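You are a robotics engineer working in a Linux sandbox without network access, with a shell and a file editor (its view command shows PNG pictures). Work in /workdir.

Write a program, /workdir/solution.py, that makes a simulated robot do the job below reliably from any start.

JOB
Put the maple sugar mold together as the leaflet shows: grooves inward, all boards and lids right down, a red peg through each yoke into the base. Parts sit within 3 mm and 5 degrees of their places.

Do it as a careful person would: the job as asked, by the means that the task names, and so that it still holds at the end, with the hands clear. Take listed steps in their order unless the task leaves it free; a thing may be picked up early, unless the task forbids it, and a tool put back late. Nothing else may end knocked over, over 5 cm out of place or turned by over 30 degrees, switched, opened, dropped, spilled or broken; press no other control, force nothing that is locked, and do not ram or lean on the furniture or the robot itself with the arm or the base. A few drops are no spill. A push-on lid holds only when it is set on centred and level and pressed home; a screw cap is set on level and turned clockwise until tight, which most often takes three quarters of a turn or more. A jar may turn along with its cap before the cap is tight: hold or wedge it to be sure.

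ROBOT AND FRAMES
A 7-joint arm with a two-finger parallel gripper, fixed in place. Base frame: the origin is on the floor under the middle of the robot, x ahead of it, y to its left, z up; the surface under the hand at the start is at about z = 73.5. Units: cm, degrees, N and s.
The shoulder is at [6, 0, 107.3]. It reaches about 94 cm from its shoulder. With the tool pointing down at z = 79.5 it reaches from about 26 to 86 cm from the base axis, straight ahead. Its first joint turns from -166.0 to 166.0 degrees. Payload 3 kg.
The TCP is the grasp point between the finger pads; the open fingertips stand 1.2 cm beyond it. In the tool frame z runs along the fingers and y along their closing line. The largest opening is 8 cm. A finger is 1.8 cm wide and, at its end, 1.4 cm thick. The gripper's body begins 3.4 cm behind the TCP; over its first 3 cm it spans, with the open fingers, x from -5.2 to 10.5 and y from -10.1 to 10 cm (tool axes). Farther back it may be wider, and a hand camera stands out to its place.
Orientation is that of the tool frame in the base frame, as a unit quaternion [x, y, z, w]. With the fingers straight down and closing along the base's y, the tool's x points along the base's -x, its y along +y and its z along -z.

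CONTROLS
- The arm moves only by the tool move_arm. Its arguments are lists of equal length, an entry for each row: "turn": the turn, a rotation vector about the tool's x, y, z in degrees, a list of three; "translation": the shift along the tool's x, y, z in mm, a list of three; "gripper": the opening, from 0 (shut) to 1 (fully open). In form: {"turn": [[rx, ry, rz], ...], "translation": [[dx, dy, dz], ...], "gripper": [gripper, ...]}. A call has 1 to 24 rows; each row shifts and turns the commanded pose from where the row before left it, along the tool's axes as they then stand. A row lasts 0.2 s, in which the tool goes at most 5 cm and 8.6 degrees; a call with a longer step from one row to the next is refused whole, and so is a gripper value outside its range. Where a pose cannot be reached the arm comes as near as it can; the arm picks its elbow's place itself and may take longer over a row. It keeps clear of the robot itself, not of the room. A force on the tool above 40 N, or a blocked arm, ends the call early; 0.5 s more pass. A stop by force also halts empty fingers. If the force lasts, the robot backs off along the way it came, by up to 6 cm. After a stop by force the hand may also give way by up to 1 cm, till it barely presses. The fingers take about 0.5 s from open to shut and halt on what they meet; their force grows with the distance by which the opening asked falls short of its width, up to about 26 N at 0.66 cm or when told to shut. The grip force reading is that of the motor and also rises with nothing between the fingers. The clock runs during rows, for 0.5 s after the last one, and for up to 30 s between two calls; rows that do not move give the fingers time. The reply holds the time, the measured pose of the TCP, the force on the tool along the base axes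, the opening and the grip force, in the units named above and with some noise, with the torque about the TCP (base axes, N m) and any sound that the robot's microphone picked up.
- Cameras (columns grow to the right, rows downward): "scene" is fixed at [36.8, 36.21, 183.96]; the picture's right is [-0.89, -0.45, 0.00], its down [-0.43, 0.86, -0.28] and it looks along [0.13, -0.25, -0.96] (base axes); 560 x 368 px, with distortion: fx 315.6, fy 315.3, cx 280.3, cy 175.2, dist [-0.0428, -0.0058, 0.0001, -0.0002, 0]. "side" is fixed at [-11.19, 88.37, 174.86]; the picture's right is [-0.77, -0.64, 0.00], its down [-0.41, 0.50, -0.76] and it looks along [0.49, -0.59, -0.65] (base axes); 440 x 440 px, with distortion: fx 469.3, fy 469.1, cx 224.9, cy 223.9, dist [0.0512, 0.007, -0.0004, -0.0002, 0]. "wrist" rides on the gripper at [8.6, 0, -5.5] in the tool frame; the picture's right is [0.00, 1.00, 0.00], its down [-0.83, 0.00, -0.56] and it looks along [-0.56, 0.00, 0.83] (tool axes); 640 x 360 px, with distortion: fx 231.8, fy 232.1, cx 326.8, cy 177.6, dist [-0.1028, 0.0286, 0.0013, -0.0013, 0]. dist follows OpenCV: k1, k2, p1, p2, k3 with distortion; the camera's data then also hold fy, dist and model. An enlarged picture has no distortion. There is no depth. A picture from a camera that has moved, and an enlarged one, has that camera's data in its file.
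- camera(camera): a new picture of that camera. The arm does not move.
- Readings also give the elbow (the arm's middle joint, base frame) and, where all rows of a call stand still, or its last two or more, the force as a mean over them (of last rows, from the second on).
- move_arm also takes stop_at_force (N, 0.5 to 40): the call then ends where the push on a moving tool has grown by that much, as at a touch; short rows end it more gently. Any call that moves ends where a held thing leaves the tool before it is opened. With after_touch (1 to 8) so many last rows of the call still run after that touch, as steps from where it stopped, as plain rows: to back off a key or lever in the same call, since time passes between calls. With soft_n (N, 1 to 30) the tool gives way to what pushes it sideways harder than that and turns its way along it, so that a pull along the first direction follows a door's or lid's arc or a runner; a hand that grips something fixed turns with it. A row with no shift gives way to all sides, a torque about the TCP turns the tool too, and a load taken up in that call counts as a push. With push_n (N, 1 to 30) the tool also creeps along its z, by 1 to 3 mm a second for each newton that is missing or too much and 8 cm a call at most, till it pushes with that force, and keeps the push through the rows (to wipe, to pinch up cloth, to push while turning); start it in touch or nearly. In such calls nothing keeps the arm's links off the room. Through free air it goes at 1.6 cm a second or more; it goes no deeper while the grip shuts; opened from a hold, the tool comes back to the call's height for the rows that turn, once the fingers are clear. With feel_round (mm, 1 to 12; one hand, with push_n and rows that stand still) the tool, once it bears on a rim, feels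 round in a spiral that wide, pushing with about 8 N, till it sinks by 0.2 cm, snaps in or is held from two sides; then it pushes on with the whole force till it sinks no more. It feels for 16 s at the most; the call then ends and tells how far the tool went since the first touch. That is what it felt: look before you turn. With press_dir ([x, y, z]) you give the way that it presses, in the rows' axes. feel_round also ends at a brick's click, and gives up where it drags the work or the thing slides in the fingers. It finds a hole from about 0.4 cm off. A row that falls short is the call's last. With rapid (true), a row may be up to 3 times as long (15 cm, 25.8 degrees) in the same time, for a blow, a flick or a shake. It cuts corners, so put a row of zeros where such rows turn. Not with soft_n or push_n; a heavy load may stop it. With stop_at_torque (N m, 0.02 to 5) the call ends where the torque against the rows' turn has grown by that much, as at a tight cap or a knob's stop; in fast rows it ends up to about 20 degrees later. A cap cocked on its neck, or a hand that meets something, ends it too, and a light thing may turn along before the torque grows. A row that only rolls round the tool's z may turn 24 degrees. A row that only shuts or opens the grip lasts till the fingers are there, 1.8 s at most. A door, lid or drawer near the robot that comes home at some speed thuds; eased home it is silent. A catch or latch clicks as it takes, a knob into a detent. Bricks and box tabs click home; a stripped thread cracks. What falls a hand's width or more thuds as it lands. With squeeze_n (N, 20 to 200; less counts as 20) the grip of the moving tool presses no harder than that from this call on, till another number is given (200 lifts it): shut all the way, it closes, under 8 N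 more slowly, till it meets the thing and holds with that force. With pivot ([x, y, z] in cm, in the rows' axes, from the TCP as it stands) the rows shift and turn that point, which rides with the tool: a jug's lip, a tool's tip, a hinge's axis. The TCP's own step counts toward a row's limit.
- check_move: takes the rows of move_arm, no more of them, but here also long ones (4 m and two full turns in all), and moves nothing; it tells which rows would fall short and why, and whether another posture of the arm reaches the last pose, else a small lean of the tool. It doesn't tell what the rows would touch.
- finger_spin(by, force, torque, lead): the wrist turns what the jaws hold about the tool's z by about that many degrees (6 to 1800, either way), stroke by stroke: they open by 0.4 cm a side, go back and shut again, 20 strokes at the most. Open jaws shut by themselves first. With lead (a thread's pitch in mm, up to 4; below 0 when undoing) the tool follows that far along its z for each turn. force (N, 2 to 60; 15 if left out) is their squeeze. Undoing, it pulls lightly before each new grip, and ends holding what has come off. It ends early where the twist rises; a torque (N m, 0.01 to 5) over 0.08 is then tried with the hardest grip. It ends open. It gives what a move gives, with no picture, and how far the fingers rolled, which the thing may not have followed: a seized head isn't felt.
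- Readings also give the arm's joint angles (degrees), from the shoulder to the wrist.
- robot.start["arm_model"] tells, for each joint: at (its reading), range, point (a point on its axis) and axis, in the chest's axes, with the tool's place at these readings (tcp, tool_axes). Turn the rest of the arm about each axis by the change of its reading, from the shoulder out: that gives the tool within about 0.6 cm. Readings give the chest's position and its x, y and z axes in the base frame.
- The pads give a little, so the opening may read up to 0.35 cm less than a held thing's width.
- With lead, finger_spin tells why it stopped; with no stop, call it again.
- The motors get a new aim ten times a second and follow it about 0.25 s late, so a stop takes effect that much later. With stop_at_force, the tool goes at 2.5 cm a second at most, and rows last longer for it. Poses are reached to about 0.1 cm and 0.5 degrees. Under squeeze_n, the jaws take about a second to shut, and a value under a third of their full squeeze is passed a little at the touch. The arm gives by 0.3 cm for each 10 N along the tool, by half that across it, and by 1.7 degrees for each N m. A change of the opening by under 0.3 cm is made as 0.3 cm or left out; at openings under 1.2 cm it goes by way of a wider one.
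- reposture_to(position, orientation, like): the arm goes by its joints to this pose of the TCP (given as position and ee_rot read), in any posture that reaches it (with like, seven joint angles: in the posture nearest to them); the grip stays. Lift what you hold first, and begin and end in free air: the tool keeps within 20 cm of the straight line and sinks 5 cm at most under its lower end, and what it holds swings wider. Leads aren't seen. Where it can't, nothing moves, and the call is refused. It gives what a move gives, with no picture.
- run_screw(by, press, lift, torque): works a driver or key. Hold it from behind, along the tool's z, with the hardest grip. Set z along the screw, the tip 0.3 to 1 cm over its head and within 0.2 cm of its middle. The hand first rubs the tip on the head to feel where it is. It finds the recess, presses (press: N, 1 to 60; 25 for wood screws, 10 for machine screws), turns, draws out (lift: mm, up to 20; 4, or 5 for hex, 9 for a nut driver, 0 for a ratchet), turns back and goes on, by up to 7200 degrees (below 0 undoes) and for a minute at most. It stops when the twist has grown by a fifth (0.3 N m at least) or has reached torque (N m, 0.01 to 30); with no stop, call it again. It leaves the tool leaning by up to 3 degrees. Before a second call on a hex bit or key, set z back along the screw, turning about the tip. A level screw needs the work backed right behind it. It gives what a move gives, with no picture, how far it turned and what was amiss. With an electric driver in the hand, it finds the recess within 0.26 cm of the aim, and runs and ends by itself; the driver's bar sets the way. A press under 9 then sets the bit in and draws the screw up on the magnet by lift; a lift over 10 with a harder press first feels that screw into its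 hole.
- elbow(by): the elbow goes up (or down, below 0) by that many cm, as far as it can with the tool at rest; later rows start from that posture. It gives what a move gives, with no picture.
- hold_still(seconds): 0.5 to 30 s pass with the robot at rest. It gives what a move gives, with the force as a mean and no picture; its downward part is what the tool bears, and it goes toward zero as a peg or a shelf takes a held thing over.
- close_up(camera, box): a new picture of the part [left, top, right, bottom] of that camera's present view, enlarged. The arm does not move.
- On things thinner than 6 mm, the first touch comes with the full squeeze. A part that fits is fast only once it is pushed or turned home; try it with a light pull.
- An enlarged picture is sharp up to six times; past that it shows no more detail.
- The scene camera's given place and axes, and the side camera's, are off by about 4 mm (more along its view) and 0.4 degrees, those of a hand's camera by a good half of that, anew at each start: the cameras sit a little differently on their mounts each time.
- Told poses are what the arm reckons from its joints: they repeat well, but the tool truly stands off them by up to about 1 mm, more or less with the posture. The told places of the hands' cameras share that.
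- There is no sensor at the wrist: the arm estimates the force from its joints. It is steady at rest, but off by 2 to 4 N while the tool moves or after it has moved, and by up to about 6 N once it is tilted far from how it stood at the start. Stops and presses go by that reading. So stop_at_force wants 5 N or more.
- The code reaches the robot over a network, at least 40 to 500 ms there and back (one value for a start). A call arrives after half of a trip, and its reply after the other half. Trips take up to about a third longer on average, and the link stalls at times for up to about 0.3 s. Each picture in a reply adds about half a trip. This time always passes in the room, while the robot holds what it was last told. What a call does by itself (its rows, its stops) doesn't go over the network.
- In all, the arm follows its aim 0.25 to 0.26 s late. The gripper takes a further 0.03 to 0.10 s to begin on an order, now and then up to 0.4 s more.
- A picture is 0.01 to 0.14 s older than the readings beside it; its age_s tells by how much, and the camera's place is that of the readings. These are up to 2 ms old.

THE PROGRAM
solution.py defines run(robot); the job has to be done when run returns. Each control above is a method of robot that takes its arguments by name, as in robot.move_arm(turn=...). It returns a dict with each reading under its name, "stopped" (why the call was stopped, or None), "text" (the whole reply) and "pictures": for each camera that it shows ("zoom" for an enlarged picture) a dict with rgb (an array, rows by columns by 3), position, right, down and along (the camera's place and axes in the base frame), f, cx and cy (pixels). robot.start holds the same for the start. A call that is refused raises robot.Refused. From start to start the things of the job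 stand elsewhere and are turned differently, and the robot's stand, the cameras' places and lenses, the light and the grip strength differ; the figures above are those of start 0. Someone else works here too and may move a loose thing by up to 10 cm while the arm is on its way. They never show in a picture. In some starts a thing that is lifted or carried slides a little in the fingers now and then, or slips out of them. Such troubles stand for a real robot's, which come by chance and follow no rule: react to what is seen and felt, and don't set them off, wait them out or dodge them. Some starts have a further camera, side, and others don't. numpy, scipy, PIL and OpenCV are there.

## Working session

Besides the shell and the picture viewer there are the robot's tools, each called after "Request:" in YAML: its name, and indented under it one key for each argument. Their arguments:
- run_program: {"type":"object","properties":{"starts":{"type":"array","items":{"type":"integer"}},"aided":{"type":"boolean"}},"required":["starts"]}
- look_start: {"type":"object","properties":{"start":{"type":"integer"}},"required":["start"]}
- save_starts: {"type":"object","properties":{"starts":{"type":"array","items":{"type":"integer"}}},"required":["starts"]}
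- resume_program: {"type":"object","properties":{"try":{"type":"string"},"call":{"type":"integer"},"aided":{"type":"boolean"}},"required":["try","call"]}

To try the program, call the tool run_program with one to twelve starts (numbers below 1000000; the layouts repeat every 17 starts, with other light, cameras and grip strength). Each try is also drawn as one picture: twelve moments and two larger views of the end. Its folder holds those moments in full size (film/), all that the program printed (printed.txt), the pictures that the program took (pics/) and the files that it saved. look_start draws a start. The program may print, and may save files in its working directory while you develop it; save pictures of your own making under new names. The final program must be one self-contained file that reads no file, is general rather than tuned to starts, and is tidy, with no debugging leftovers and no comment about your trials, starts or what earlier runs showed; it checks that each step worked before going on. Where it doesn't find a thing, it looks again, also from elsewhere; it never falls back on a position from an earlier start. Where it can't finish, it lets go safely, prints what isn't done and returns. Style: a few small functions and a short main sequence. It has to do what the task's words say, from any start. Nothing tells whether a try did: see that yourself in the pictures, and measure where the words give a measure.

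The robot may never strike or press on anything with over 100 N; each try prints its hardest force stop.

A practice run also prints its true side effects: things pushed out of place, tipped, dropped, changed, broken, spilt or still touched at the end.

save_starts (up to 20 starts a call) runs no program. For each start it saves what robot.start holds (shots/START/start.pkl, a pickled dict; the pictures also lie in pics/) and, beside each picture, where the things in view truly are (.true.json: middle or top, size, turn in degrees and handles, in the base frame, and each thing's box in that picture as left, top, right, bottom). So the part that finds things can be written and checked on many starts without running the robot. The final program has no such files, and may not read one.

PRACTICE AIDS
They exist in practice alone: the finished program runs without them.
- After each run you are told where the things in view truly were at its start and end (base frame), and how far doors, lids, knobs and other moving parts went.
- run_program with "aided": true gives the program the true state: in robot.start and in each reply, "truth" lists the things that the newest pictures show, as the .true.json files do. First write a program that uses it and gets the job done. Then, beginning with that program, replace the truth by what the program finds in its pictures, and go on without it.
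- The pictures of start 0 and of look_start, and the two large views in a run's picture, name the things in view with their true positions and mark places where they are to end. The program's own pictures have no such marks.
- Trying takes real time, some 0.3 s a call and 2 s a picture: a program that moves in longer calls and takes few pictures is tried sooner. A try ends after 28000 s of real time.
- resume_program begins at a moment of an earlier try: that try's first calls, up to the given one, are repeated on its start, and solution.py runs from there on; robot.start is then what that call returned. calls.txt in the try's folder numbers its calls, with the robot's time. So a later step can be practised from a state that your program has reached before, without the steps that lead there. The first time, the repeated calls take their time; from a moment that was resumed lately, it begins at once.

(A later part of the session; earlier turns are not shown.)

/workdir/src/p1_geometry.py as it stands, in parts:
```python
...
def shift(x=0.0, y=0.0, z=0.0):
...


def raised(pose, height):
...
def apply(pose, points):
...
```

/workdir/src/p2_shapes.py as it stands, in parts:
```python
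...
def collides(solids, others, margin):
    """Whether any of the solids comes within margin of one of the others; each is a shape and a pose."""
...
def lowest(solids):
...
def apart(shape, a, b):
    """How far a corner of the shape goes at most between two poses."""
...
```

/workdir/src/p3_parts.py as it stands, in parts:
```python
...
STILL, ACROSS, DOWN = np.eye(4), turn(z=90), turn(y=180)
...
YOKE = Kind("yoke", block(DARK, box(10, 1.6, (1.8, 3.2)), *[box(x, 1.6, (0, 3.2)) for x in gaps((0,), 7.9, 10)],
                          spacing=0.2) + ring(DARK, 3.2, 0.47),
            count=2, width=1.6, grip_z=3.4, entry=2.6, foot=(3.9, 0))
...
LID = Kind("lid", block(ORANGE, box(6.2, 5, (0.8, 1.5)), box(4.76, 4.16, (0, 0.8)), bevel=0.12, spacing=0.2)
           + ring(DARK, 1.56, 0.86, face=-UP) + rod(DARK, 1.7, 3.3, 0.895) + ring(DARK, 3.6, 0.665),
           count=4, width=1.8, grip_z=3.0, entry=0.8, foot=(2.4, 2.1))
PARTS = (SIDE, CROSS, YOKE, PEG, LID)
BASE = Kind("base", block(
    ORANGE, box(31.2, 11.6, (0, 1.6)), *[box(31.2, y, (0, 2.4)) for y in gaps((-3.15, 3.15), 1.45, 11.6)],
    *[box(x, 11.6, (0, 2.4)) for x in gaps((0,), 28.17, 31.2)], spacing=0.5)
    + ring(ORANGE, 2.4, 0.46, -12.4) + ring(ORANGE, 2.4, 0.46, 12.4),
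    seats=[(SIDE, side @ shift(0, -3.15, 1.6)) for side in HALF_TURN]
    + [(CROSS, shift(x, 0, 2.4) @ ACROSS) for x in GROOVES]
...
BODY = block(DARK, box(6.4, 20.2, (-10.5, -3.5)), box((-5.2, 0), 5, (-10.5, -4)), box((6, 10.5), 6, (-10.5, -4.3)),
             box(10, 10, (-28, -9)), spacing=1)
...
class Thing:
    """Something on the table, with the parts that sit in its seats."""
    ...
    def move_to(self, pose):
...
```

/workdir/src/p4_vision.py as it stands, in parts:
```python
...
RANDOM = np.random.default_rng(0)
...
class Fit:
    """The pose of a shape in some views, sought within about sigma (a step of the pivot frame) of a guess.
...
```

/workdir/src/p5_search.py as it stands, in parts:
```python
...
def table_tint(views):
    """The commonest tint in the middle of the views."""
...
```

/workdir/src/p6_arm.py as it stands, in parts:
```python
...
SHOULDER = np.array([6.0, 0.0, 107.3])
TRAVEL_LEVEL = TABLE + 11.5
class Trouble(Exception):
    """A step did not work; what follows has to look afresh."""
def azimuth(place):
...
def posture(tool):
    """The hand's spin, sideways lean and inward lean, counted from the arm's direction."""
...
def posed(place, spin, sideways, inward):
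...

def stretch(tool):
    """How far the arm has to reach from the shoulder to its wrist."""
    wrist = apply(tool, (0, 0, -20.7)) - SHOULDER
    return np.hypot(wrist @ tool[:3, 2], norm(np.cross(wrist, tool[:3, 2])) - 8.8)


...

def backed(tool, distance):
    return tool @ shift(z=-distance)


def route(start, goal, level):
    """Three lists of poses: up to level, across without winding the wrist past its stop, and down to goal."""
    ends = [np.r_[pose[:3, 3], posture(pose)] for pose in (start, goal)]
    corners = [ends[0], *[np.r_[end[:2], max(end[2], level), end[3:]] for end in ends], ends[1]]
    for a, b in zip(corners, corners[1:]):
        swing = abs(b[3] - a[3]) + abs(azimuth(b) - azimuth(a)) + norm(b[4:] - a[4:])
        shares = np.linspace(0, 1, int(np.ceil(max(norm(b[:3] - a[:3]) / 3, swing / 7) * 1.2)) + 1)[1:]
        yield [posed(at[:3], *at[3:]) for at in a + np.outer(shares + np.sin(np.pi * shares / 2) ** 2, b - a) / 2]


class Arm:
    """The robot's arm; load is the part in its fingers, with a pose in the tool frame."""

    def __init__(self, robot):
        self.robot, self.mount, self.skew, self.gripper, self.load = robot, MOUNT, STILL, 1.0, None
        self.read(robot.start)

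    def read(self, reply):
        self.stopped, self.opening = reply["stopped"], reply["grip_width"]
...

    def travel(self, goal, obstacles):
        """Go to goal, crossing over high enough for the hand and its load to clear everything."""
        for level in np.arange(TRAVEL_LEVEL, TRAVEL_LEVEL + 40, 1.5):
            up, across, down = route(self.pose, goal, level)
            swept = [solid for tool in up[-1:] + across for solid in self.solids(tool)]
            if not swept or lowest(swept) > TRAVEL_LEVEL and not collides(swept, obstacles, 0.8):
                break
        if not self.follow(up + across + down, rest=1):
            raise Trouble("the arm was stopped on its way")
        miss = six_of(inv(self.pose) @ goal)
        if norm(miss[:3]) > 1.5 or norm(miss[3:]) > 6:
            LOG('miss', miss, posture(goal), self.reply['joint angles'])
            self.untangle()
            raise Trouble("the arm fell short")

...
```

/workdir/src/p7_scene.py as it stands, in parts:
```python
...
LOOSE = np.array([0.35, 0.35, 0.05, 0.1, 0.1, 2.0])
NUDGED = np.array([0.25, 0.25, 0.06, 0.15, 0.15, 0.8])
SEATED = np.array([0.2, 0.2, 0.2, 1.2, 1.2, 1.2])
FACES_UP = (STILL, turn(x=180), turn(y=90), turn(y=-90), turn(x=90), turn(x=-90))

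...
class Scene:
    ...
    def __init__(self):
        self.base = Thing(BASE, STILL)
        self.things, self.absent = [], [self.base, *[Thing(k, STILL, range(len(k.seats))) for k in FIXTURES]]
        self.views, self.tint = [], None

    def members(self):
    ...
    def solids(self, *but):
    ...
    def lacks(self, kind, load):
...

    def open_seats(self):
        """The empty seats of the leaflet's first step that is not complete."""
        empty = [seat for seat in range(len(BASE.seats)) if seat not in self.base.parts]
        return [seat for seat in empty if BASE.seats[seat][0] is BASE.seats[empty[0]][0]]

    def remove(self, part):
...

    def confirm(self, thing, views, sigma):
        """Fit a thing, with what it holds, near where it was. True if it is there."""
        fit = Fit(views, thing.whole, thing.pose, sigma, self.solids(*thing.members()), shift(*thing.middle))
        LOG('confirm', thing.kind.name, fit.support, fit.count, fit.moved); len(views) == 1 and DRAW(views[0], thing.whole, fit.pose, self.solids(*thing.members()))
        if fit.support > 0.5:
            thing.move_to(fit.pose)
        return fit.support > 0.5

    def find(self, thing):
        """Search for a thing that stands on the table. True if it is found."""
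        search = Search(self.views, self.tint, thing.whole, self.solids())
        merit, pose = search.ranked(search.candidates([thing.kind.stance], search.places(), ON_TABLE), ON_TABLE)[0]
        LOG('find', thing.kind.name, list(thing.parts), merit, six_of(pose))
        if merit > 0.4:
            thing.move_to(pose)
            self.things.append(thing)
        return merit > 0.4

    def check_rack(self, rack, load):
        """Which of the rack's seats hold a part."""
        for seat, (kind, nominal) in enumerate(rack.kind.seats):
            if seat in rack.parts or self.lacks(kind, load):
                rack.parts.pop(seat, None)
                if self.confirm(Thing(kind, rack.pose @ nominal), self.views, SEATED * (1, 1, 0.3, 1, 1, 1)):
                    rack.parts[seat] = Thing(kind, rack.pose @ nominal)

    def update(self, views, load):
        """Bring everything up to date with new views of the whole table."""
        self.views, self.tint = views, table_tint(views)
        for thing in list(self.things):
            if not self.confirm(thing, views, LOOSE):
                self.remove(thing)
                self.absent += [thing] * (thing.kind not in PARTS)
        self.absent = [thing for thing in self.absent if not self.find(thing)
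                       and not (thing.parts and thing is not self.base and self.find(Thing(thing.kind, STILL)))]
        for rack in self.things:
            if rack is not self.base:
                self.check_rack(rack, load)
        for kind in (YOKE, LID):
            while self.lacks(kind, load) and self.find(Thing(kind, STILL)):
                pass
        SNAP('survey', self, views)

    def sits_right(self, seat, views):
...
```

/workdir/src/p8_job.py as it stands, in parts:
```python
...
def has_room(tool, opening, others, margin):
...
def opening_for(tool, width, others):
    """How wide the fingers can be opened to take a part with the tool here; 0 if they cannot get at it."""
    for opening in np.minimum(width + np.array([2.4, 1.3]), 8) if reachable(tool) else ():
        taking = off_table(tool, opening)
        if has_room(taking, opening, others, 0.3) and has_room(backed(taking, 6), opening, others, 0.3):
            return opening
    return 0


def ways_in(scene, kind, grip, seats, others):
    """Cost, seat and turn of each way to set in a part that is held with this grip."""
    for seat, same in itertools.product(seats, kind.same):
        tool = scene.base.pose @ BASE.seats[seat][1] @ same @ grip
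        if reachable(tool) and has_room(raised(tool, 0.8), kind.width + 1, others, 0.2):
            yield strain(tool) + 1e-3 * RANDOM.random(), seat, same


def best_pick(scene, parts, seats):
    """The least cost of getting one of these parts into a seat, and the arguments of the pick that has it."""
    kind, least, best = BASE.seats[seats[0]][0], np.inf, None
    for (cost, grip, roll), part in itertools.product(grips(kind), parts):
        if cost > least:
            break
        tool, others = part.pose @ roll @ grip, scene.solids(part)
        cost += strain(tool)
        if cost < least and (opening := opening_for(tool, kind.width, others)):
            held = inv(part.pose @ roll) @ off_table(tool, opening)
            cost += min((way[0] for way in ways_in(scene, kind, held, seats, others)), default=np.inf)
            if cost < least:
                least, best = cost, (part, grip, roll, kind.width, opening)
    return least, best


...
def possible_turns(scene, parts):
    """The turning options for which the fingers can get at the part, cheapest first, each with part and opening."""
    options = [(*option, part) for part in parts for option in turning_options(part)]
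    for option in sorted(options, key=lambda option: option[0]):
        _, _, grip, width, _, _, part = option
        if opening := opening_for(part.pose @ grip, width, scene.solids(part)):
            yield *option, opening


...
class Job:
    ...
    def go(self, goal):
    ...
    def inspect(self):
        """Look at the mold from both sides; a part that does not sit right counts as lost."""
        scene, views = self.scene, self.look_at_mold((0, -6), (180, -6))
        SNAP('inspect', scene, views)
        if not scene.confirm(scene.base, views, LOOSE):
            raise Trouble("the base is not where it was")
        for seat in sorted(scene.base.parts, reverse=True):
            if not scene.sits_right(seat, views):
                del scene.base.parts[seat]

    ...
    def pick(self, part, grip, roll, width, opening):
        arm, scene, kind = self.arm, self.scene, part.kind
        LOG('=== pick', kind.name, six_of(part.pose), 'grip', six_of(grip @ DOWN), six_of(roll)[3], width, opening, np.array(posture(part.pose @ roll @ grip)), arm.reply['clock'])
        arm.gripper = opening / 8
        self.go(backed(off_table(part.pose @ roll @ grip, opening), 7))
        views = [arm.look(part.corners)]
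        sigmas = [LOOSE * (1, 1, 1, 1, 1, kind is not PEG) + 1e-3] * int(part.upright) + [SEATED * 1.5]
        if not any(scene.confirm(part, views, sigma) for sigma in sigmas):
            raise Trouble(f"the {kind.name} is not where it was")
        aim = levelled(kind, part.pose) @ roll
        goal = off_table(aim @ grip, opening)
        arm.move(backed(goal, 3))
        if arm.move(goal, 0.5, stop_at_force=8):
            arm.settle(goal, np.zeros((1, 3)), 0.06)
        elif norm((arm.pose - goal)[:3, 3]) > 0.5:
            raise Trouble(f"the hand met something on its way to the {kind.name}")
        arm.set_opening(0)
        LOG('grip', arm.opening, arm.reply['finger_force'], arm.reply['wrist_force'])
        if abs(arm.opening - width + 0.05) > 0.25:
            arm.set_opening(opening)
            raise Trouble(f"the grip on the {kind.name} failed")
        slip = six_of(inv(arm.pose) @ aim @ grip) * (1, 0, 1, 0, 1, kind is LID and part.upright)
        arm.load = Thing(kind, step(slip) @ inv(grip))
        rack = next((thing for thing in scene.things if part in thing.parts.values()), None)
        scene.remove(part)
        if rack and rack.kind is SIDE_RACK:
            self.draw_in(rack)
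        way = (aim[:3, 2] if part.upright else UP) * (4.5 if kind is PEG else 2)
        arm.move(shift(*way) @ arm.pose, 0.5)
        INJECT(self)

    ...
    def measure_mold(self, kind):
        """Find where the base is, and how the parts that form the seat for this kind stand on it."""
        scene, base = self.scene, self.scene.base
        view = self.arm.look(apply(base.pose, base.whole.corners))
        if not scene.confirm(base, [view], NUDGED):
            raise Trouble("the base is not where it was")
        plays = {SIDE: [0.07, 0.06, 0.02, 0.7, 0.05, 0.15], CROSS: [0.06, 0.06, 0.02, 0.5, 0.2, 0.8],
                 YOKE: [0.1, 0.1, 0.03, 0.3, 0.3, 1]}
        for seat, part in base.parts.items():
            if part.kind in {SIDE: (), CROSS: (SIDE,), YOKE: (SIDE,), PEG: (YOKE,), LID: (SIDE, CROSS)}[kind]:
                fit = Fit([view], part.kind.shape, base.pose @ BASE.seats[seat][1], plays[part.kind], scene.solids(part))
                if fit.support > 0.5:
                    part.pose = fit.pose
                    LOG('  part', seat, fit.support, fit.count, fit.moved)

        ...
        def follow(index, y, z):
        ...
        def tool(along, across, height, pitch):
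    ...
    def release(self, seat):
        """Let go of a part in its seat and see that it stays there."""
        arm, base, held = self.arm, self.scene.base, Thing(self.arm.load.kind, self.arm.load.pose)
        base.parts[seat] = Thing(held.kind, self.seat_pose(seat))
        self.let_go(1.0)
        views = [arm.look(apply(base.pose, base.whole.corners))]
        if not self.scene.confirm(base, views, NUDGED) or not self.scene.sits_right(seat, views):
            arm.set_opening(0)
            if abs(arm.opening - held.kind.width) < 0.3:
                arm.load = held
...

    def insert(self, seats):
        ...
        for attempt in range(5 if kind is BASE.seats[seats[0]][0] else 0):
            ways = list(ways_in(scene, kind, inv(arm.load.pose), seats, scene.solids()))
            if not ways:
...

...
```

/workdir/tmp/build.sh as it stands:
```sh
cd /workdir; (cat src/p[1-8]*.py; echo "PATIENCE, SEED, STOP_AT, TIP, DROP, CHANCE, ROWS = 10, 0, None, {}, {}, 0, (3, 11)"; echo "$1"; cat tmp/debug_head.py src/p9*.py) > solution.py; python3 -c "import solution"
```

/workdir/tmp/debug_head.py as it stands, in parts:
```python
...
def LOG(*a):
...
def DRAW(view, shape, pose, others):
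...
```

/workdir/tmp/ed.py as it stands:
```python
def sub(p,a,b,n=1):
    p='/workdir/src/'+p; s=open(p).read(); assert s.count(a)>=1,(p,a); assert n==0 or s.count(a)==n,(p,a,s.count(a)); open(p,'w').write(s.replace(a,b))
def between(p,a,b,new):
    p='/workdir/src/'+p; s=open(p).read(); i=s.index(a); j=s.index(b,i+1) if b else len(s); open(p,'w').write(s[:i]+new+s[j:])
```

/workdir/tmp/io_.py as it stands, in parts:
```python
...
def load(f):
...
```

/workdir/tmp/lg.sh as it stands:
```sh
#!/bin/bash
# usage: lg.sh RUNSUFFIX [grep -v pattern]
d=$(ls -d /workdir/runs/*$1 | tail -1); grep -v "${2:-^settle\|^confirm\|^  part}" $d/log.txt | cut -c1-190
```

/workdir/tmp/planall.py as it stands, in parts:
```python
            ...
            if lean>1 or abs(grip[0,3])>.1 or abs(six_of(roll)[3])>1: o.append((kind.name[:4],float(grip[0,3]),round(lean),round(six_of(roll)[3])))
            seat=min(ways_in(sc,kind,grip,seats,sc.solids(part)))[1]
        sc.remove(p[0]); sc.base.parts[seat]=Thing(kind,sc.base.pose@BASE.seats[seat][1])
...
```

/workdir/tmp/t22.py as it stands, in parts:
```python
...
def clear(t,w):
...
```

View /workdir/tmp/a.png

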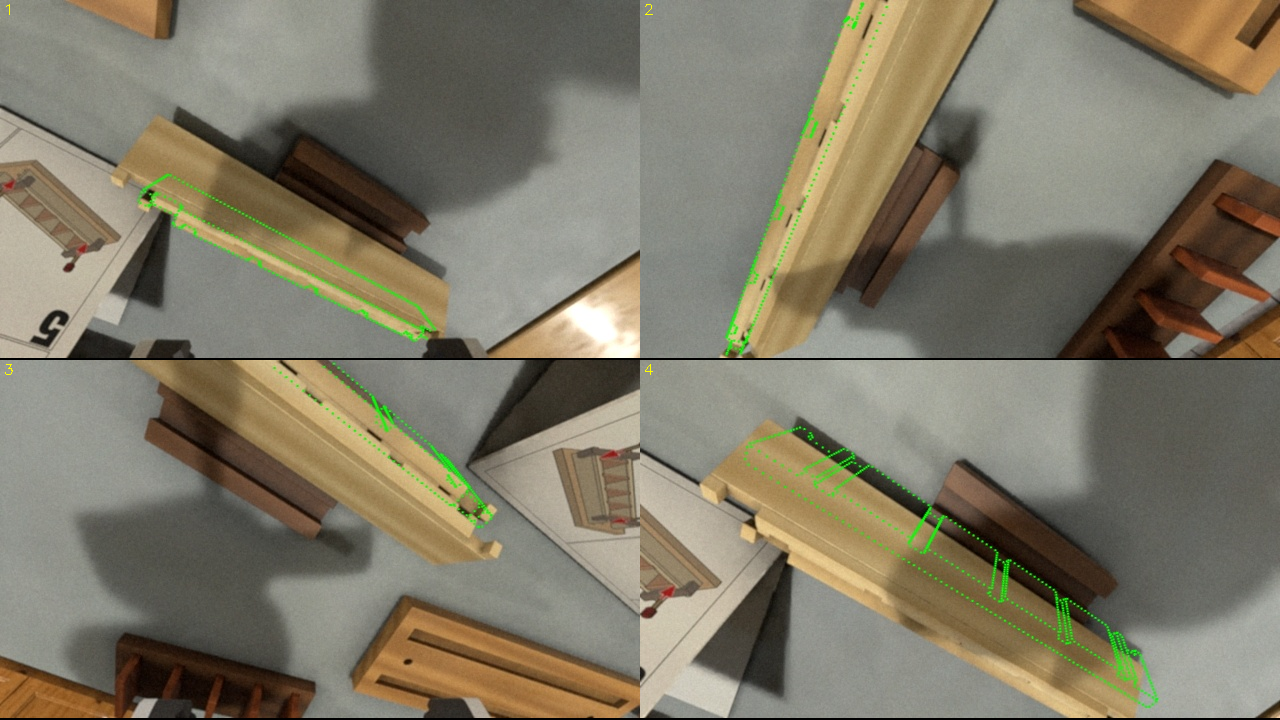

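```bash
cd /workdir/tmp; python3 - <<'E'
from ed import *
between('p6_arm.py','def stretch(tool):','def backed(','''def stretch_and_fold(tool):
    """How far the arm has to reach from the shoulder to its wrist, and how far the wrist is then bent."""
    hand = apply(tool, (0, 0, -20.7)) - SHOULDER
    along, aside = hand @ tool[:3, 2], norm(np.cross(hand, tool[:3, 2])) - 8.8
    stretch = np.hypot(along, aside)
    forearm = np.arccos(min(1, (stretch ** 2 + 39.3 ** 2 - 32.7 ** 2) / (2 * 39.3 * stretch)))
    return stretch, np.degrees(np.arctan2(aside, along) - forearm) - 12


def reachable(tool):
    (spin, sideways, inward), (stretch, fold) = posture(tool), stretch_and_fold(tool)
    return 30 < stretch < 71.3 and fold < 115 and abs(spin - 45) + 0.8 * abs(sideways) < 147 \\
        and inward > -48 and tool[2, 2] < -0.25


def strain(tool):
    """How awkward a pose is for the arm."""
    (spin, sideways, inward), (stretch, fold) = posture(tool), stretch_and_fold(tool)
    return ((spin - 45) / 240) ** 2 + (sideways ** 2 + inward ** 2) / 28 ** 2 \\
        + max(0, 40 - stretch) ** 2 / 40 + max(0, fold - 95) ** 2 / 200


''')
between('p6_arm.py','def route(','class Arm','''def route(start, goal, level, berth):
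    """Five lists of poses: back by berth, up to level, across, down, and ahead by berth to goal.

    The wrist is not wound past its stop; the wider the berth, the more the hand straightens up at the top.
    """
    ends = [np.r_[pose[:3, 3], posture(pose)] for pose in (start, backed(start, berth), backed(goal, berth), goal)]
    tops = [np.r_[end[:2], max(end[2], level), end[3], end[4:] * (1 - berth / 20)] for end in ends[1:3]]
    corners = ends[:2] + tops + ends[2:]
    for a, b in zip(corners, corners[1:]):
        swing = abs(b[3] - a[3]) + abs(azimuth(b) - azimuth(a)) + norm(b[4:] - a[4:])
        shares = np.linspace(0, 1, int(np.ceil(max(norm(b[:3] - a[:3]) / 3, swing / 7) * 1.2 - 1e-6)) + 1)[1:]
        yield [posed(at[:3], *at[3:]) for at in a + np.outer(shares + np.sin(np.pi * shares / 2) ** 2, b - a) / 2]


''')
between('p6_arm.py','    def travel(','        miss = six_of','''    def snags(self, legs, obstacles):
        """How bad a route is: it should cross over high, touch nothing and stay within reach."""
        back, up, across, down, ahead = legs
        high = [solid for tool in (back + up)[-1:] + across for solid in self.solids(tool)]
        if high and (lowest(high) < TRAVEL_LEVEL or collides(high, obstacles, 0.8)):
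            return np.inf
        return sum(5 * collides(self.solids(tool), obstacles, 0.1) for tool in (back + up)[1:] + down + ahead) \\
            + sum(stretch > 71.6 or fold > 120 for stretch, fold in map(stretch_and_fold, sum(legs, [])))

    def travel(self, goal, obstacles):
        """Go to goal by the lowest route that is clear."""
        best = np.inf, None
        for rise, berth in sorted(itertools.product(np.arange(0, 40, 1.5), (0, 6, 12)), key=lambda way: way[0] + 2 * way[1]):
            legs = list(route(self.pose, goal, TRAVEL_LEVEL + rise, berth))
            best = min((self.snags(legs, obstacles) + 1e-3 * (rise + 2 * berth), legs), best, key=lambda option: option[0])
            if best[0] < 1:
                break
        if best[0] >= 1 or berth: LOG('route', best[0], rise, berth, [len(l) for l in best[1]])
        if not self.follow(sum(best[1], []), rest=1):
            raise Trouble("the arm was stopped on its way")
''')
# scene
between('p7_scene.py','    def confirm(','    def find(','''    def confirm(self, thing, views, sigma):
        """Fit a thing, with what it holds, near where it was. Gives the share of it that is seen there."""
        fit = Fit(views, thing.whole, thing.pose, sigma, self.solids(*thing.members()), shift(*thing.middle))
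        LOG('confirm', thing.kind.name, fit.support, fit.count, fit.moved); len(views) == 1 and DRAW(views[0], thing.whole, fit.pose, self.solids(*thing.members()))
        if fit.support > SEEN:
            thing.move_to(fit.pose)
        return fit.support

''')
sub('p7_scene.py','FACES_UP = (','SEEN, HALF_HIDDEN = 0.5, 0.22\nFACES_UP = (')
between('p7_scene.py','    def check_rack(','        for kind in (YOKE, LID):','''    def check_rack(self, rack, load):
        """Which of the rack's seats hold a part."""
        for seat, (kind, nominal) in enumerate(rack.kind.seats):
            if seat in rack.parts or self.lacks(kind, load):
                enough = HALF_HIDDEN if self.lacks(kind, load) and seat in rack.parts else SEEN
                rack.parts.pop(seat, None)
                if self.confirm(Thing(kind, rack.pose @ nominal), self.views, SEATED * (1, 1, 0.3, 1, 1, 1)) > enough:
                    rack.parts[seat] = Thing(kind, rack.pose @ nominal)

    def update(self, views, load):
        """Bring everything up to date with new views of the whole table."""
        self.views, self.tint = views, table_tint(views)
        unsure = [(0, thing) for thing in self.absent]
        for thing in list(self.things):
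            if (support := self.confirm(thing, views, LOOSE)) <= SEEN:
                self.remove(thing)
                unsure += [(support, thing)] * (thing.kind not in PARTS)
        self.absent = []
        for support, thing in unsure:
            if not self.find(thing) and not (thing.parts and thing is not self.base and self.find(Thing(thing.kind, STILL))):
                (self.things if support > HALF_HIDDEN else self.absent).append(thing)
        for rack in self.things:
            if rack is not self.base:
                self.check_rack(rack, load)
''')
sub('p7_scene.py','''        self.views, self.tint = [], None
''','''        self.views, self.tint, self.failed = [], None, []
''')
sub('p7_scene.py','''    def open_seats(self):''','''    def doubt(self, tool):
        """A cost for trying again with the tool where a try has failed."""
        return 3 * sum(apart(BODY, tool, failed) < 4 for failed in self.failed)

    def open_seats(self):''')
# job
sub('p8_job.py','''        if not scene.confirm(scene.base, views, LOOSE):''','''        if scene.confirm(scene.base, views, LOOSE) < HALF_HIDDEN:''')
sub('p8_job.py','''if not any(scene.confirm(part, views, sigma) for sigma in sigmas):''','''if not any(scene.confirm(part, views, sigma) > SEEN for sigma in sigmas):''')
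sub('p8_job.py','''        if not scene.confirm(base, [view], NUDGED):''','''        if scene.confirm(base, [view], NUDGED) <= SEEN:''')
sub('p8_job.py','''        if not self.scene.confirm(base, views, NUDGED) or''','''        if self.scene.confirm(base, views, NUDGED) <= SEEN or''')
sub('p8_job.py','''8) if reachable(tool) else ():''','''8) if reachable(tool) and reachable(backed(tool, 7)) else ():''')
between('p8_job.py','def ways_in(','def best_pick','''def ways_in(scene, part, grip, seats):
    """Cost, seat and turn of each way to set in a part that is held with this grip."""
    kind, others, loose = part.kind, scene.solids(part), scene.solids(part, *scene.base.members())
    for seat, same in itertools.product(seats, kind.same):
        pose = scene.base.pose @ BASE.seats[seat][1] @ same
        if reachable(pose @ grip) and has_room(raised(pose @ grip, 0.8), kind.width + 1, others, 0.2) \\
                and not collides([(kind.shape, raised(pose, height)) for height in (0, 2, 5)], loose, 0):
            yield strain(pose @ grip) + 1e-3 * RANDOM.random(), seat, same


''')
sub('p8_job.py','ways_in(scene, kind, held, seats, others)','ways_in(scene, part, held, seats)')
sub('p8_job.py','ways_in(scene, kind, inv(arm.load.pose), seats, scene.solids())','ways_in(scene, arm.load, inv(arm.load.pose), seats)')
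sub('p8_job.py','''        cost += strain(tool)
        if cost < least''','''        cost += strain(tool) + scene.doubt(tool)
        if cost < least''')
sub('p8_job.py','''    for option in sorted(options, key=lambda option: option[0]):
        _, _, grip''','''    for option in sorted(options, key=lambda option: option[0] + scene.doubt(option[-1].pose @ option[2])):
        _, _, grip''')
sub('p8_job.py','''        arm.gripper = opening / 8
        self.go(''','''        scene.failed.append(part.pose @ roll @ grip)
        arm.gripper = opening / 8
        self.go(''')
sub('p8_job.py','''        scene.remove(part)
        if rack and''','''        scene.remove(part)
        scene.failed.pop()
        if rack and''')
sub('p8_job.py','[:3, 3]) > 0.5:','[:3, 3]) > 1.2:')
E
grep -n 'stretch(' ../src/*.py; sed -i 's/ways_in(sc,kind,grip,seats,sc.solids(part))/ways_in(sc,part,grip,seats)/' planall.py; bash build.sh; python3 planall.py; cat > t26.py <<'E'
from snap import *
for pl,po,j in [((58.58,-3.17,87.89),(173.37,6.91,59.45),119.8),((66.26,-3.05,78.56),(2.85,-1.85,37.19),97.2),((51.82,-13.76,87.74),(86.69,67.38,-3.9),74.2),((48.62,16.14,95.23),(89.3,-67.52,0.83),55),((67.7,27.13,90.45),(46.31,48.71,-46.53),40.5)]:
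    print(np.array(stretch_and_fold(posed(np.array(pl),*po))),j)
for pl,po in [((57.4,0,87.5),(161.89,18.65,57.03)),((59.86,1.8,87.5),(141.22,42.59,53.01)),((65.6,-5.58,87.5),(128.85,52.96,42.66)),((49.37,-12.04,87.5),(175.94,4.81,67.83))]:
    t=posed(np.array(pl),*po); print(np.array(stretch_and_fold(t)),np.array(stretch_and_fold(backed(t,7))),np.array(stretch_and_fold(raised(backed(t,7),18))))
E
python3 t26.py
```

```text
0 [('yoke', 2.0, 0, 0)] 0.4
1 [('side', 0.0, 0, -3), ('yoke', 2.0, 0, 0), ('yoke', 0.0, 8, 0), ('peg', 0.0, 8, 0)] 0.6
2 [('side', 2.6, 0, 6), 'NONE side board'] 0.8
3 [('side', 0.0, 0, -3), ('yoke', -2.0, 8, 0), ('yoke', 0.0, 8, -5), ('peg', 0.0, 8, 0)] 0.6
4 [('side', 0.0, 8, 3), ('side', -7.8, 8, -6), ('yoke', 3.5, 8, 0), ('peg', 0.0, 8, 0)] 1.0
5 [('side', 0.0, 8, -6), ('lid', 0.0, 8, -4)] 0.4
6 [('side', 0.0, 8, -3)] 0.6
7 [('side', 2.6, 8, 6), 'NONE side board', ('lid', 0.0, 22, -10)] 0.6
8 [('side', -2.6, 8, -6), ('yoke', 0.0, 0, -5)] 0.5
9 [('side', 0.0, 8, -3), ('yoke', 0.0, 8, 0)] 0.6
10 [('yoke', 0.0, 0, 5)] 0.8
11 [('cros', 0.0, 8, 0), ('yoke', 0.0, 8, 0), ('yoke', -3.5, 8, 0), ('peg', 0.0, 15, 0), ('lid', 0.0, 8, 0)] 0.9
12 [('yoke', 2.0, 0, 0), ('yoke', -3.5, 22, 10)] 0.6
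13 [('yoke', 0.0, 0, -5)] 0.7
14 [('side', 0.0, 8, 0)] 0.5
15 [('side', 0.0, 8, 0), ('yoke', 0.0, 8, 0), ('yoke', 0.0, 0, -5), ('peg', 0.0, 8, 0)] 1.1
16 [('yoke', -3.5, 8, 0), ('yoke', 3.5, 8, 0), ('peg', 0.0, 15, 0), ('lid', 0.0, 8, 0)] 1.2
[ 66.04 115.02] 119.8
[66.21 88.19] 97.2
[43.24 45.89] 74.2
[41.62 53.95] 55
[49.26  0.83] 40.5
[ 64.01 109.41] [ 69.93 124.73] [ 72.44 150.57]
[ 65.29 108.54] [ 71.02 125.88] [ 72.14 144.14]
[ 67.94 105.51] [ 73.07 126.95] [ 73.87 134.84]
[ 60.98 113.26] [ 67.35 126.01] [ 69.37 145.62]
```

```bash
cd /workdir/tmp; cat > lq.sh <<'E'
#!/bin/bash
# usage: lq.sh RUNSUFFIX FROM_TROUBLE TO_TROUBLE : terse log
bash /workdir/tmp/lg.sh $1 '^settle\|^  part\|^sits\|^find\|^confirm\|^calib\|^mount\|^slid\|^enter\|^snap.*survey\|^snap.*inspect\|^gap\|^hold\|^grip\|^STOP.*force on\|^down\|^touch\|^press' | sed 's/np.float64//g; s/\(\.[0-9]\)[0-9]*/\1/g; s/-0\.0\? /0 /g; s/\. / /g; s/=== //; s/ board//' | awk -v a=${2:-0} -v b=${3:-99} '/TROUBLE/{c++} c>=a && c<=b'
E
bash build.sh "DROP={'side board':(1,)}; STOP_AT='cross board'; PATIENCE=8"
```

```text
(no output)
```

Request:
run_program:
  starts: [5,6,10,15,16,3]

```text
start 5: the program ran to its end; ended at 587 s after 263 calls; force stops 0; side effects: none; picture: runs/018_start5/film.png
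truly, at the start (base frame, cm): sugar mold base middle [55.8, -33.0, 74.7], turned -124.0 degrees; grooved side board middle [86.8, -16.5, 76.9], turned -134.0 degrees; grooved side board middle [83.0, -12.7, 76.9], turned 46.0 degrees; cross board middle [66.7, 5.1, 76.5], turned -123.0 degrees; cross board middle [64.4, 1.6, 76.5], turned -123.0 degrees; cross board middle [62.2, -1.9, 76.5], turned -123.0 degrees; cross board middle [59.9, -5.4, 76.5], turned -123.0 degrees; cross board middle [57.6, -9.0, 76.5], turned -123.0 degrees; dark yoke middle [35.2, -32.3, 75.1], turned 159.0 degrees; red peg middle [25.1, -63.7, 78.4], turned -96.0 degrees; dark yoke middle [23.6, -43.2, 75.1], turned -122.0 degrees; red peg middle [30.1, -64.2, 78.4], turned -96.0 degrees; press lid middle [39.7, -47.8, 75.3], turned -128.0 degrees; press lid middle [34.8, -56.3, 75.3], turned -142.0 degrees; press lid middle [46.2, -54.6, 75.3], turned -135.0 degrees; press lid middle [50.8, -69.1, 75.3], turned -143.0 degrees
truly, at the end (base frame, cm): sugar mold base middle [55.8, -33.3, 74.7], turned -124.0 degrees; grooved side board middle [58.5, -35.1, 77.9], turned -124.0 degrees; grooved side board middle [53.2, -31.6, 77.9], turned 56.0 degrees; cross board middle [66.7, 5.1, 76.5], turned -123.0 degrees; cross board middle [64.4, 1.6, 76.5], turned -123.0 degrees; cross board middle [62.2, -1.9, 76.5], turned -123.0 degrees; cross board middle [59.9, -5.4, 76.5], turned -123.0 degrees; cross board middle [47.0, -20.0, 75.9], turned -70.0 degrees; dark yoke middle [35.2, -32.3, 75.1], turned 159.0 degrees; red peg middle [25.1, -63.7, 78.4], turned -96.0 degrees; dark yoke middle [23.6, -43.2, 75.1], turned -122.0 degrees; red peg middle [30.1, -64.2, 78.4], turned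 -96.0 degrees; press lid middle [39.7, -47.8, 75.3], turned -128.0 degrees; press lid middle [34.8, -56.3, 75.3], turned -142.0 degrees; press lid middle [46.2, -54.6, 75.3], turned -135.0 degrees; press lid middle [50.8, -69.1, 75.3], turned -143.0 degrees
87 0 the side board fell out of the fingers
263 1 no side board can be got at
369 1 the side board had to be pulled clear
done 2 586.9

start 6: the program ran to its end; ended at 867 s after 344 calls; force stops 0; side effects: mould side2 on the floor; mould yoke1 on the floor; picture: runs/018_start6/film.png
truly, at the start (base frame, cm): sugar mold base middle [62.1, 11.0, 74.7], turned 16.0 degrees; grooved side board middle [74.9, 43.9, 76.9], turned -95.0 degrees; grooved side board middle [69.5, 44.4, 76.9], turned 85.0 degrees; cross board middle [51.0, 42.1, 76.5], turned -94.0 degrees; cross board middle [50.7, 38.0, 76.5], turned -94.0 degrees; cross board middle [50.4, 33.8, 76.5], turned -94.0 degrees; cross board middle [50.2, 29.6, 76.5], turned -94.0 degrees; cross board middle [49.9, 25.4, 76.5], turned -94.0 degrees; dark yoke middle [49.2, -11.2, 75.1], turned 102.0 degrees; red peg middle [62.5, -33.2, 78.4], turned -72.0 degrees; dark yoke middle [53.2, -19.7, 75.1], turned -95.0 degrees; red peg middle [67.2, -31.6, 78.4], turned -72.0 degrees; press lid middle [63.1, -10.7, 75.3], turned -69.0 degrees; press lid middle [67.1, -22.6, 75.3], turned -97.0 degrees; press lid middle [81.9, -10.7, 75.3], turned -68.0 degrees; press lid middle [79.7, -20.9, 75.3], turned -114.0 degrees
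truly, at the end (base frame, cm): sugar mold base middle [62.0, 10.9, 74.7], turned 16.0 degrees; grooved side board middle [62.9, 7.8, 77.9], turned -164.0 degrees; grooved side board middle [-7.0, -32.4, 0.6], turned 10.0 degrees; cross board middle [51.0, 42.1, 76.5], turned -94.0 degrees; cross board middle [50.7, 38.0, 76.5], turned -94.0 degrees; cross board middle [50.4, 33.8, 76.5], turned -94.0 degrees; cross board middle [50.1, 29.6, 76.5], turned -94.0 degrees; cross board middle [49.8, 25.4, 76.5], turned -94.0 degrees; dark yoke middle [44.1, -5.8, 0.8], turned 89.0 degrees; red peg middle [62.5, -33.2, 78.4], turned -72.0 degrees; dark yoke middle [52.9, -21.6, 74.3], turned 86.0 degrees; red peg middle [67.2, -31.6, 78.4], turned -72.0 degrees; press lid middle [63.2, -10.9, 75.3], turned -64.0 degrees; press lid middle [67.1, -22.6, 75.3], turned -97.0 degrees; press lid middle [81.9, -10.7, 75.3], turned -68.0 degrees; press lid middle [79.7, -20.9, 75.3], turned -114.0 degrees
88 0 the side board fell out of the fingers
196 1 the side board had to be pulled clear
290 1 the side board had to be pulled clear
384 1 the side board had to be pulled clear
477 1 the side board had to be pulled clear
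572 1 the side board had to be pulled clear
696 1 the side board is not where it was
848 1 no side board can be got at
done 1 867.0

start 10: the program ran to its end; ended at 601 s after 265 calls; force stops 0; side effects: none; picture: runs/018_start10/film.png
truly, at the start (base frame, cm): sugar mold base middle [61.3, 13.2, 74.7], turned -155.0 degrees; grooved side board middle [72.3, 42.5, 76.9], turned -91.0 degrees; grooved side board middle [66.9, 42.6, 76.9], turned 89.0 degrees; cross board middle [57.8, 52.9, 76.5], turned -109.0 degrees; cross board middle [56.5, 48.9, 76.5], turned -109.0 degrees; cross board middle [55.1, 44.9, 76.5], turned -109.0 degrees; cross board middle [53.8, 40.9, 76.5], turned -109.0 degrees; cross board middle [52.5, 36.9, 76.5], turned -109.0 degrees; dark yoke middle [50.2, -4.8, 75.1], turned -82.0 degrees; red peg middle [65.5, -22.6, 78.4], turned -122.0 degrees; dark yoke middle [51.8, -16.9, 75.1], turned -122.0 degrees; red peg middle [69.8, -25.2, 78.4], turned -122.0 degrees; press lid middle [67.7, -6.7, 75.3], turned -76.0 degrees; press lid middle [63.3, -14.7, 75.3], turned -88.0 degrees; press lid middle [84.7, -5.9, 75.3], turned -90.0 degrees; press lid middle [80.2, -14.5, 75.3], turned -70.0 degrees
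truly, at the end (base frame, cm): sugar mold base middle [61.3, 13.0, 74.7], turned -155.0 degrees; grooved side board middle [59.9, 15.9, 77.9], turned 25.0 degrees; grooved side board middle [62.6, 10.1, 77.9], turned -155.0 degrees; cross board middle [53.0, 24.9, 75.9], turned 170.0 degrees; cross board middle [56.5, 48.9, 76.5], turned -109.0 degrees; cross board middle [55.1, 44.9, 76.5], turned -109.0 degrees; cross board middle [53.8, 40.9, 76.5], turned -109.0 degrees; cross board middle [52.5, 36.9, 76.5], turned -109.0 degrees; dark yoke middle [50.2, -4.7, 75.1], turned -81.0 degrees; red peg middle [65.5, -22.6, 78.4], turned -122.0 degrees; dark yoke middle [57.1, -25.5, 75.1], turned -84.0 degrees; red peg middle [69.8, -25.2, 78.4], turned -122.0 degrees; press lid middle [68.0, -6.5, 75.3], turned -78.0 degrees; press lid middle [63.3, -14.7, 75.3], turned -88.0 degrees; press lid middle [84.7, -5.9, 75.3], turned -90.0 degrees; press lid middle [80.2, -14.5, 75.3], turned -70.0 degrees
88 0 the side board fell out of the fingers
247 1 the side board had to be pulled clear
368 1 the side board is not where it was
done 2 600.7

start 15: the program ran to its end; ended at 539 s after 217 calls; force stops 0; side effects: none; picture: runs/018_start15/film.png
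truly, at the start (base frame, cm): sugar mold base middle [56.9, 15.7, 74.7], turned 8.0 degrees; grooved side board middle [72.5, 45.9, 76.9], turned -91.0 degrees; grooved side board middle [67.1, 45.9, 76.9], turned 89.0 degrees; cross board middle [54.3, 47.0, 76.5], turned -125.0 degrees; cross board middle [51.9, 43.6, 76.5], turned -125.0 degrees; cross board middle [49.4, 40.1, 76.5], turned -125.0 degrees; cross board middle [47.0, 36.7, 76.5], turned -125.0 degrees; cross board middle [44.6, 33.3, 76.5], turned -125.0 degrees; dark yoke middle [45.2, -6.2, 75.1], turned 169.0 degrees; red peg middle [60.5, -30.1, 78.4], turned -103.0 degrees; dark yoke middle [43.5, -18.6, 75.1], turned -103.0 degrees; red peg middle [65.3, -31.3, 78.4], turned -103.0 degrees; press lid middle [57.2, -9.7, 75.3], turned -120.0 degrees; press lid middle [61.2, -21.9, 75.3], turned -78.0 degrees; press lid middle [70.6, 0.5, 75.3], turned -74.0 degrees; press lid middle [71.3, -17.2, 75.3], turned -110.0 degrees
truly, at the end (base frame, cm): sugar mold base middle [56.8, 15.6, 74.7], turned 8.0 degrees; grooved side board middle [57.2, 12.5, 77.9], turned -172.0 degrees; grooved side board middle [60.9, 43.7, 74.1], turned 81.0 degrees; cross board middle [54.2, 47.1, 76.5], turned -125.0 degrees; cross board middle [51.8, 43.6, 76.5], turned -125.0 degrees; cross board middle [49.4, 40.2, 76.5], turned -125.0 degrees; cross board middle [47.0, 36.7, 76.5], turned -124.0 degrees; cross board middle [44.6, 33.2, 76.5], turned -124.0 degrees; dark yoke middle [45.2, -6.2, 75.1], turned 169.0 degrees; red peg middle [60.5, -30.1, 78.4], turned -103.0 degrees; dark yoke middle [43.5, -18.6, 75.1], turned -103.0 degrees; red peg middle [65.3, -31.3, 78.4], turned -103.0 degrees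; press lid middle [57.2, -9.7, 75.3], turned -120.0 degrees; press lid middle [61.2, -21.9, 75.3], turned -78.0 degrees; press lid middle [70.6, 0.5, 75.3], turned -74.0 degrees; press lid middle [71.3, -17.2, 75.3], turned -110.0 degrees
100 0 the side board fell out of the fingers
230 1 the side board had to be pulled clear
278 1 no side board can be got at
329 1 no side board can be got at
379 1 no side board can be got at
430 1 no side board can be got at
481 1 no side board can be got at
531 1 no side board can be got at
done 1 539.0

start 16: the program ran to its end; ended at 475 s after 232 calls; force stops 0; side effects: none; picture: runs/018_start16/film.png
truly, at the start (base frame, cm): sugar mold base middle [52.3, 22.1, 74.7], turned 25.0 degrees; grooved side board middle [65.2, 50.1, 76.9], turned -94.0 degrees; grooved side board middle [59.8, 50.5, 76.9], turned 86.0 degrees; cross board middle [46.2, 59.0, 76.5], turned -87.0 degrees; cross board middle [46.5, 54.8, 76.5], turned -87.0 degrees; cross board middle [46.7, 50.7, 76.5], turned -87.0 degrees; cross board middle [47.0, 46.5, 76.5], turned -87.0 degrees; cross board middle [47.2, 42.3, 76.5], turned -87.0 degrees; dark yoke middle [44.9, 0.9, 75.1], turned -32.0 degrees; red peg middle [42.1, -20.9, 78.4], turned -122.0 degrees; dark yoke middle [42.4, -9.9, 75.1], turned 101.0 degrees; red peg middle [46.3, -23.5, 78.4], turned -122.0 degrees; press lid middle [55.3, 1.5, 75.3], turned -79.0 degrees; press lid middle [54.2, -12.2, 75.3], turned -122.0 degrees; press lid middle [65.2, -5.1, 75.3], turned -127.0 degrees; press lid middle [76.3, -16.3, 75.3], turned -81.0 degrees
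truly, at the end (base frame, cm): sugar mold base middle [52.3, 22.1, 74.7], turned 25.0 degrees; grooved side board middle [65.2, 50.1, 76.9], turned -94.0 degrees; grooved side board middle [59.8, 50.5, 76.9], turned 86.0 degrees; cross board middle [46.2, 59.0, 76.5], turned -87.0 degrees; cross board middle [46.5, 54.8, 76.5], turned -87.0 degrees; cross board middle [46.7, 50.7, 76.5], turned -87.0 degrees; cross board middle [47.0, 46.5, 76.5], turned -87.0 degrees; cross board middle [47.2, 42.3, 76.5], turned -87.0 degrees; dark yoke middle [44.9, 0.9, 75.1], turned -32.0 degrees; red peg middle [42.1, -20.9, 78.4], turned -122.0 degrees; dark yoke middle [42.4, -9.9, 75.1], turned 101.0 degrees; red peg middle [46.3, -23.5, 78.4], turned -122.0 degrees; press lid middle [55.3, 1.5, 75.3], turned -79.0 degrees; press lid middle [54.2, -12.2, 75.3], turned -122.0 degrees; press lid middle [65.2, -5.1, 75.3], turned -127.0 degrees; press lid middle [76.3, -16.3, 75.3], turned -81.0 degrees
74 0 the base is not where it was
130 0 the base is not where it was
186 0 the base is not where it was
242 0 the base is not where it was
297 0 the base is not where it was
355 0 the base is not where it was
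411 0 the base is not where it was
467 0 the base is not where it was
done 0 474.8

start 3: the program ran to its end; ended at 980 s after 398 calls; force stops 0; side effects: none; picture: runs/018_start3/film.png
truly, at the start (base frame, cm): sugar mold base middle [53.9, -26.1, 74.7], turned 126.0 degrees; grooved side board middle [84.5, -16.2, 76.9], turned -137.0 degrees; grooved side board middle [80.7, -12.3, 76.9], turned 43.0 degrees; cross board middle [69.3, 5.3, 76.5], turned -142.0 degrees; cross board middle [65.9, 2.7, 76.5], turned -142.0 degrees; cross board middle [62.6, 0.1, 76.5], turned -142.0 degrees; cross board middle [59.3, -2.5, 76.5], turned -142.0 degrees; cross board middle [56.0, -5.1, 76.5], turned -142.0 degrees; dark yoke middle [29.3, -27.8, 75.1], turned 128.0 degrees; red peg middle [20.4, -44.9, 78.4], turned -116.0 degrees; dark yoke middle [25.0, -37.0, 75.1], turned -146.0 degrees; red peg middle [24.9, -47.0, 78.4], turned -116.0 degrees; press lid middle [38.8, -37.1, 75.3], turned -161.0 degrees; press lid middle [38.4, -51.6, 75.3], turned -130.0 degrees; press lid middle [47.9, -49.8, 75.3], turned -153.0 degrees; press lid middle [50.1, -60.7, 75.3], turned 0.0 degrees
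truly, at the end (base frame, cm): sugar mold base middle [53.8, -26.2, 74.7], turned 127.0 degrees; grooved side board middle [51.3, -28.1, 77.9], turned 126.0 degrees; grooved side board middle [13.3, -17.4, 5.2], turned 63.0 degrees; cross board middle [69.3, 5.3, 76.5], turned -142.0 degrees; cross board middle [65.9, 2.7, 76.5], turned -142.0 degrees; cross board middle [62.6, 0.1, 76.5], turned -142.0 degrees; cross board middle [59.3, -2.5, 76.5], turned -142.0 degrees; cross board middle [56.0, -5.1, 76.5], turned -142.0 degrees; dark yoke middle [29.3, -27.8, 75.1], turned 128.0 degrees; red peg middle [20.4, -44.9, 78.4], turned -116.0 degrees; dark yoke middle [25.0, -37.0, 75.1], turned -146.0 degrees; red peg middle [24.9, -47.0, 78.4], turned -116.0 degrees; press lid middle [38.8, -37.1, 75.3], turned -161.0 degrees; press lid middle [38.4, -51.6, 75.3], turned -130.0 degrees; press lid middle [47.9, -49.8, 75.3], turned -153.0 degrees; press lid middle [50.1, -60.7, 75.3], turned 0.0 degrees
82 0 the side board fell out of the fingers
119 0 the side board fell out of the fingers
231 1 the side board had to be pulled clear
352 1 the side board is not where it was
506 1 no side board can be got at
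638 1 no side board can be got at
802 1 no side board can be got at
963 1 no side board can be got at
done 1 980.2
```

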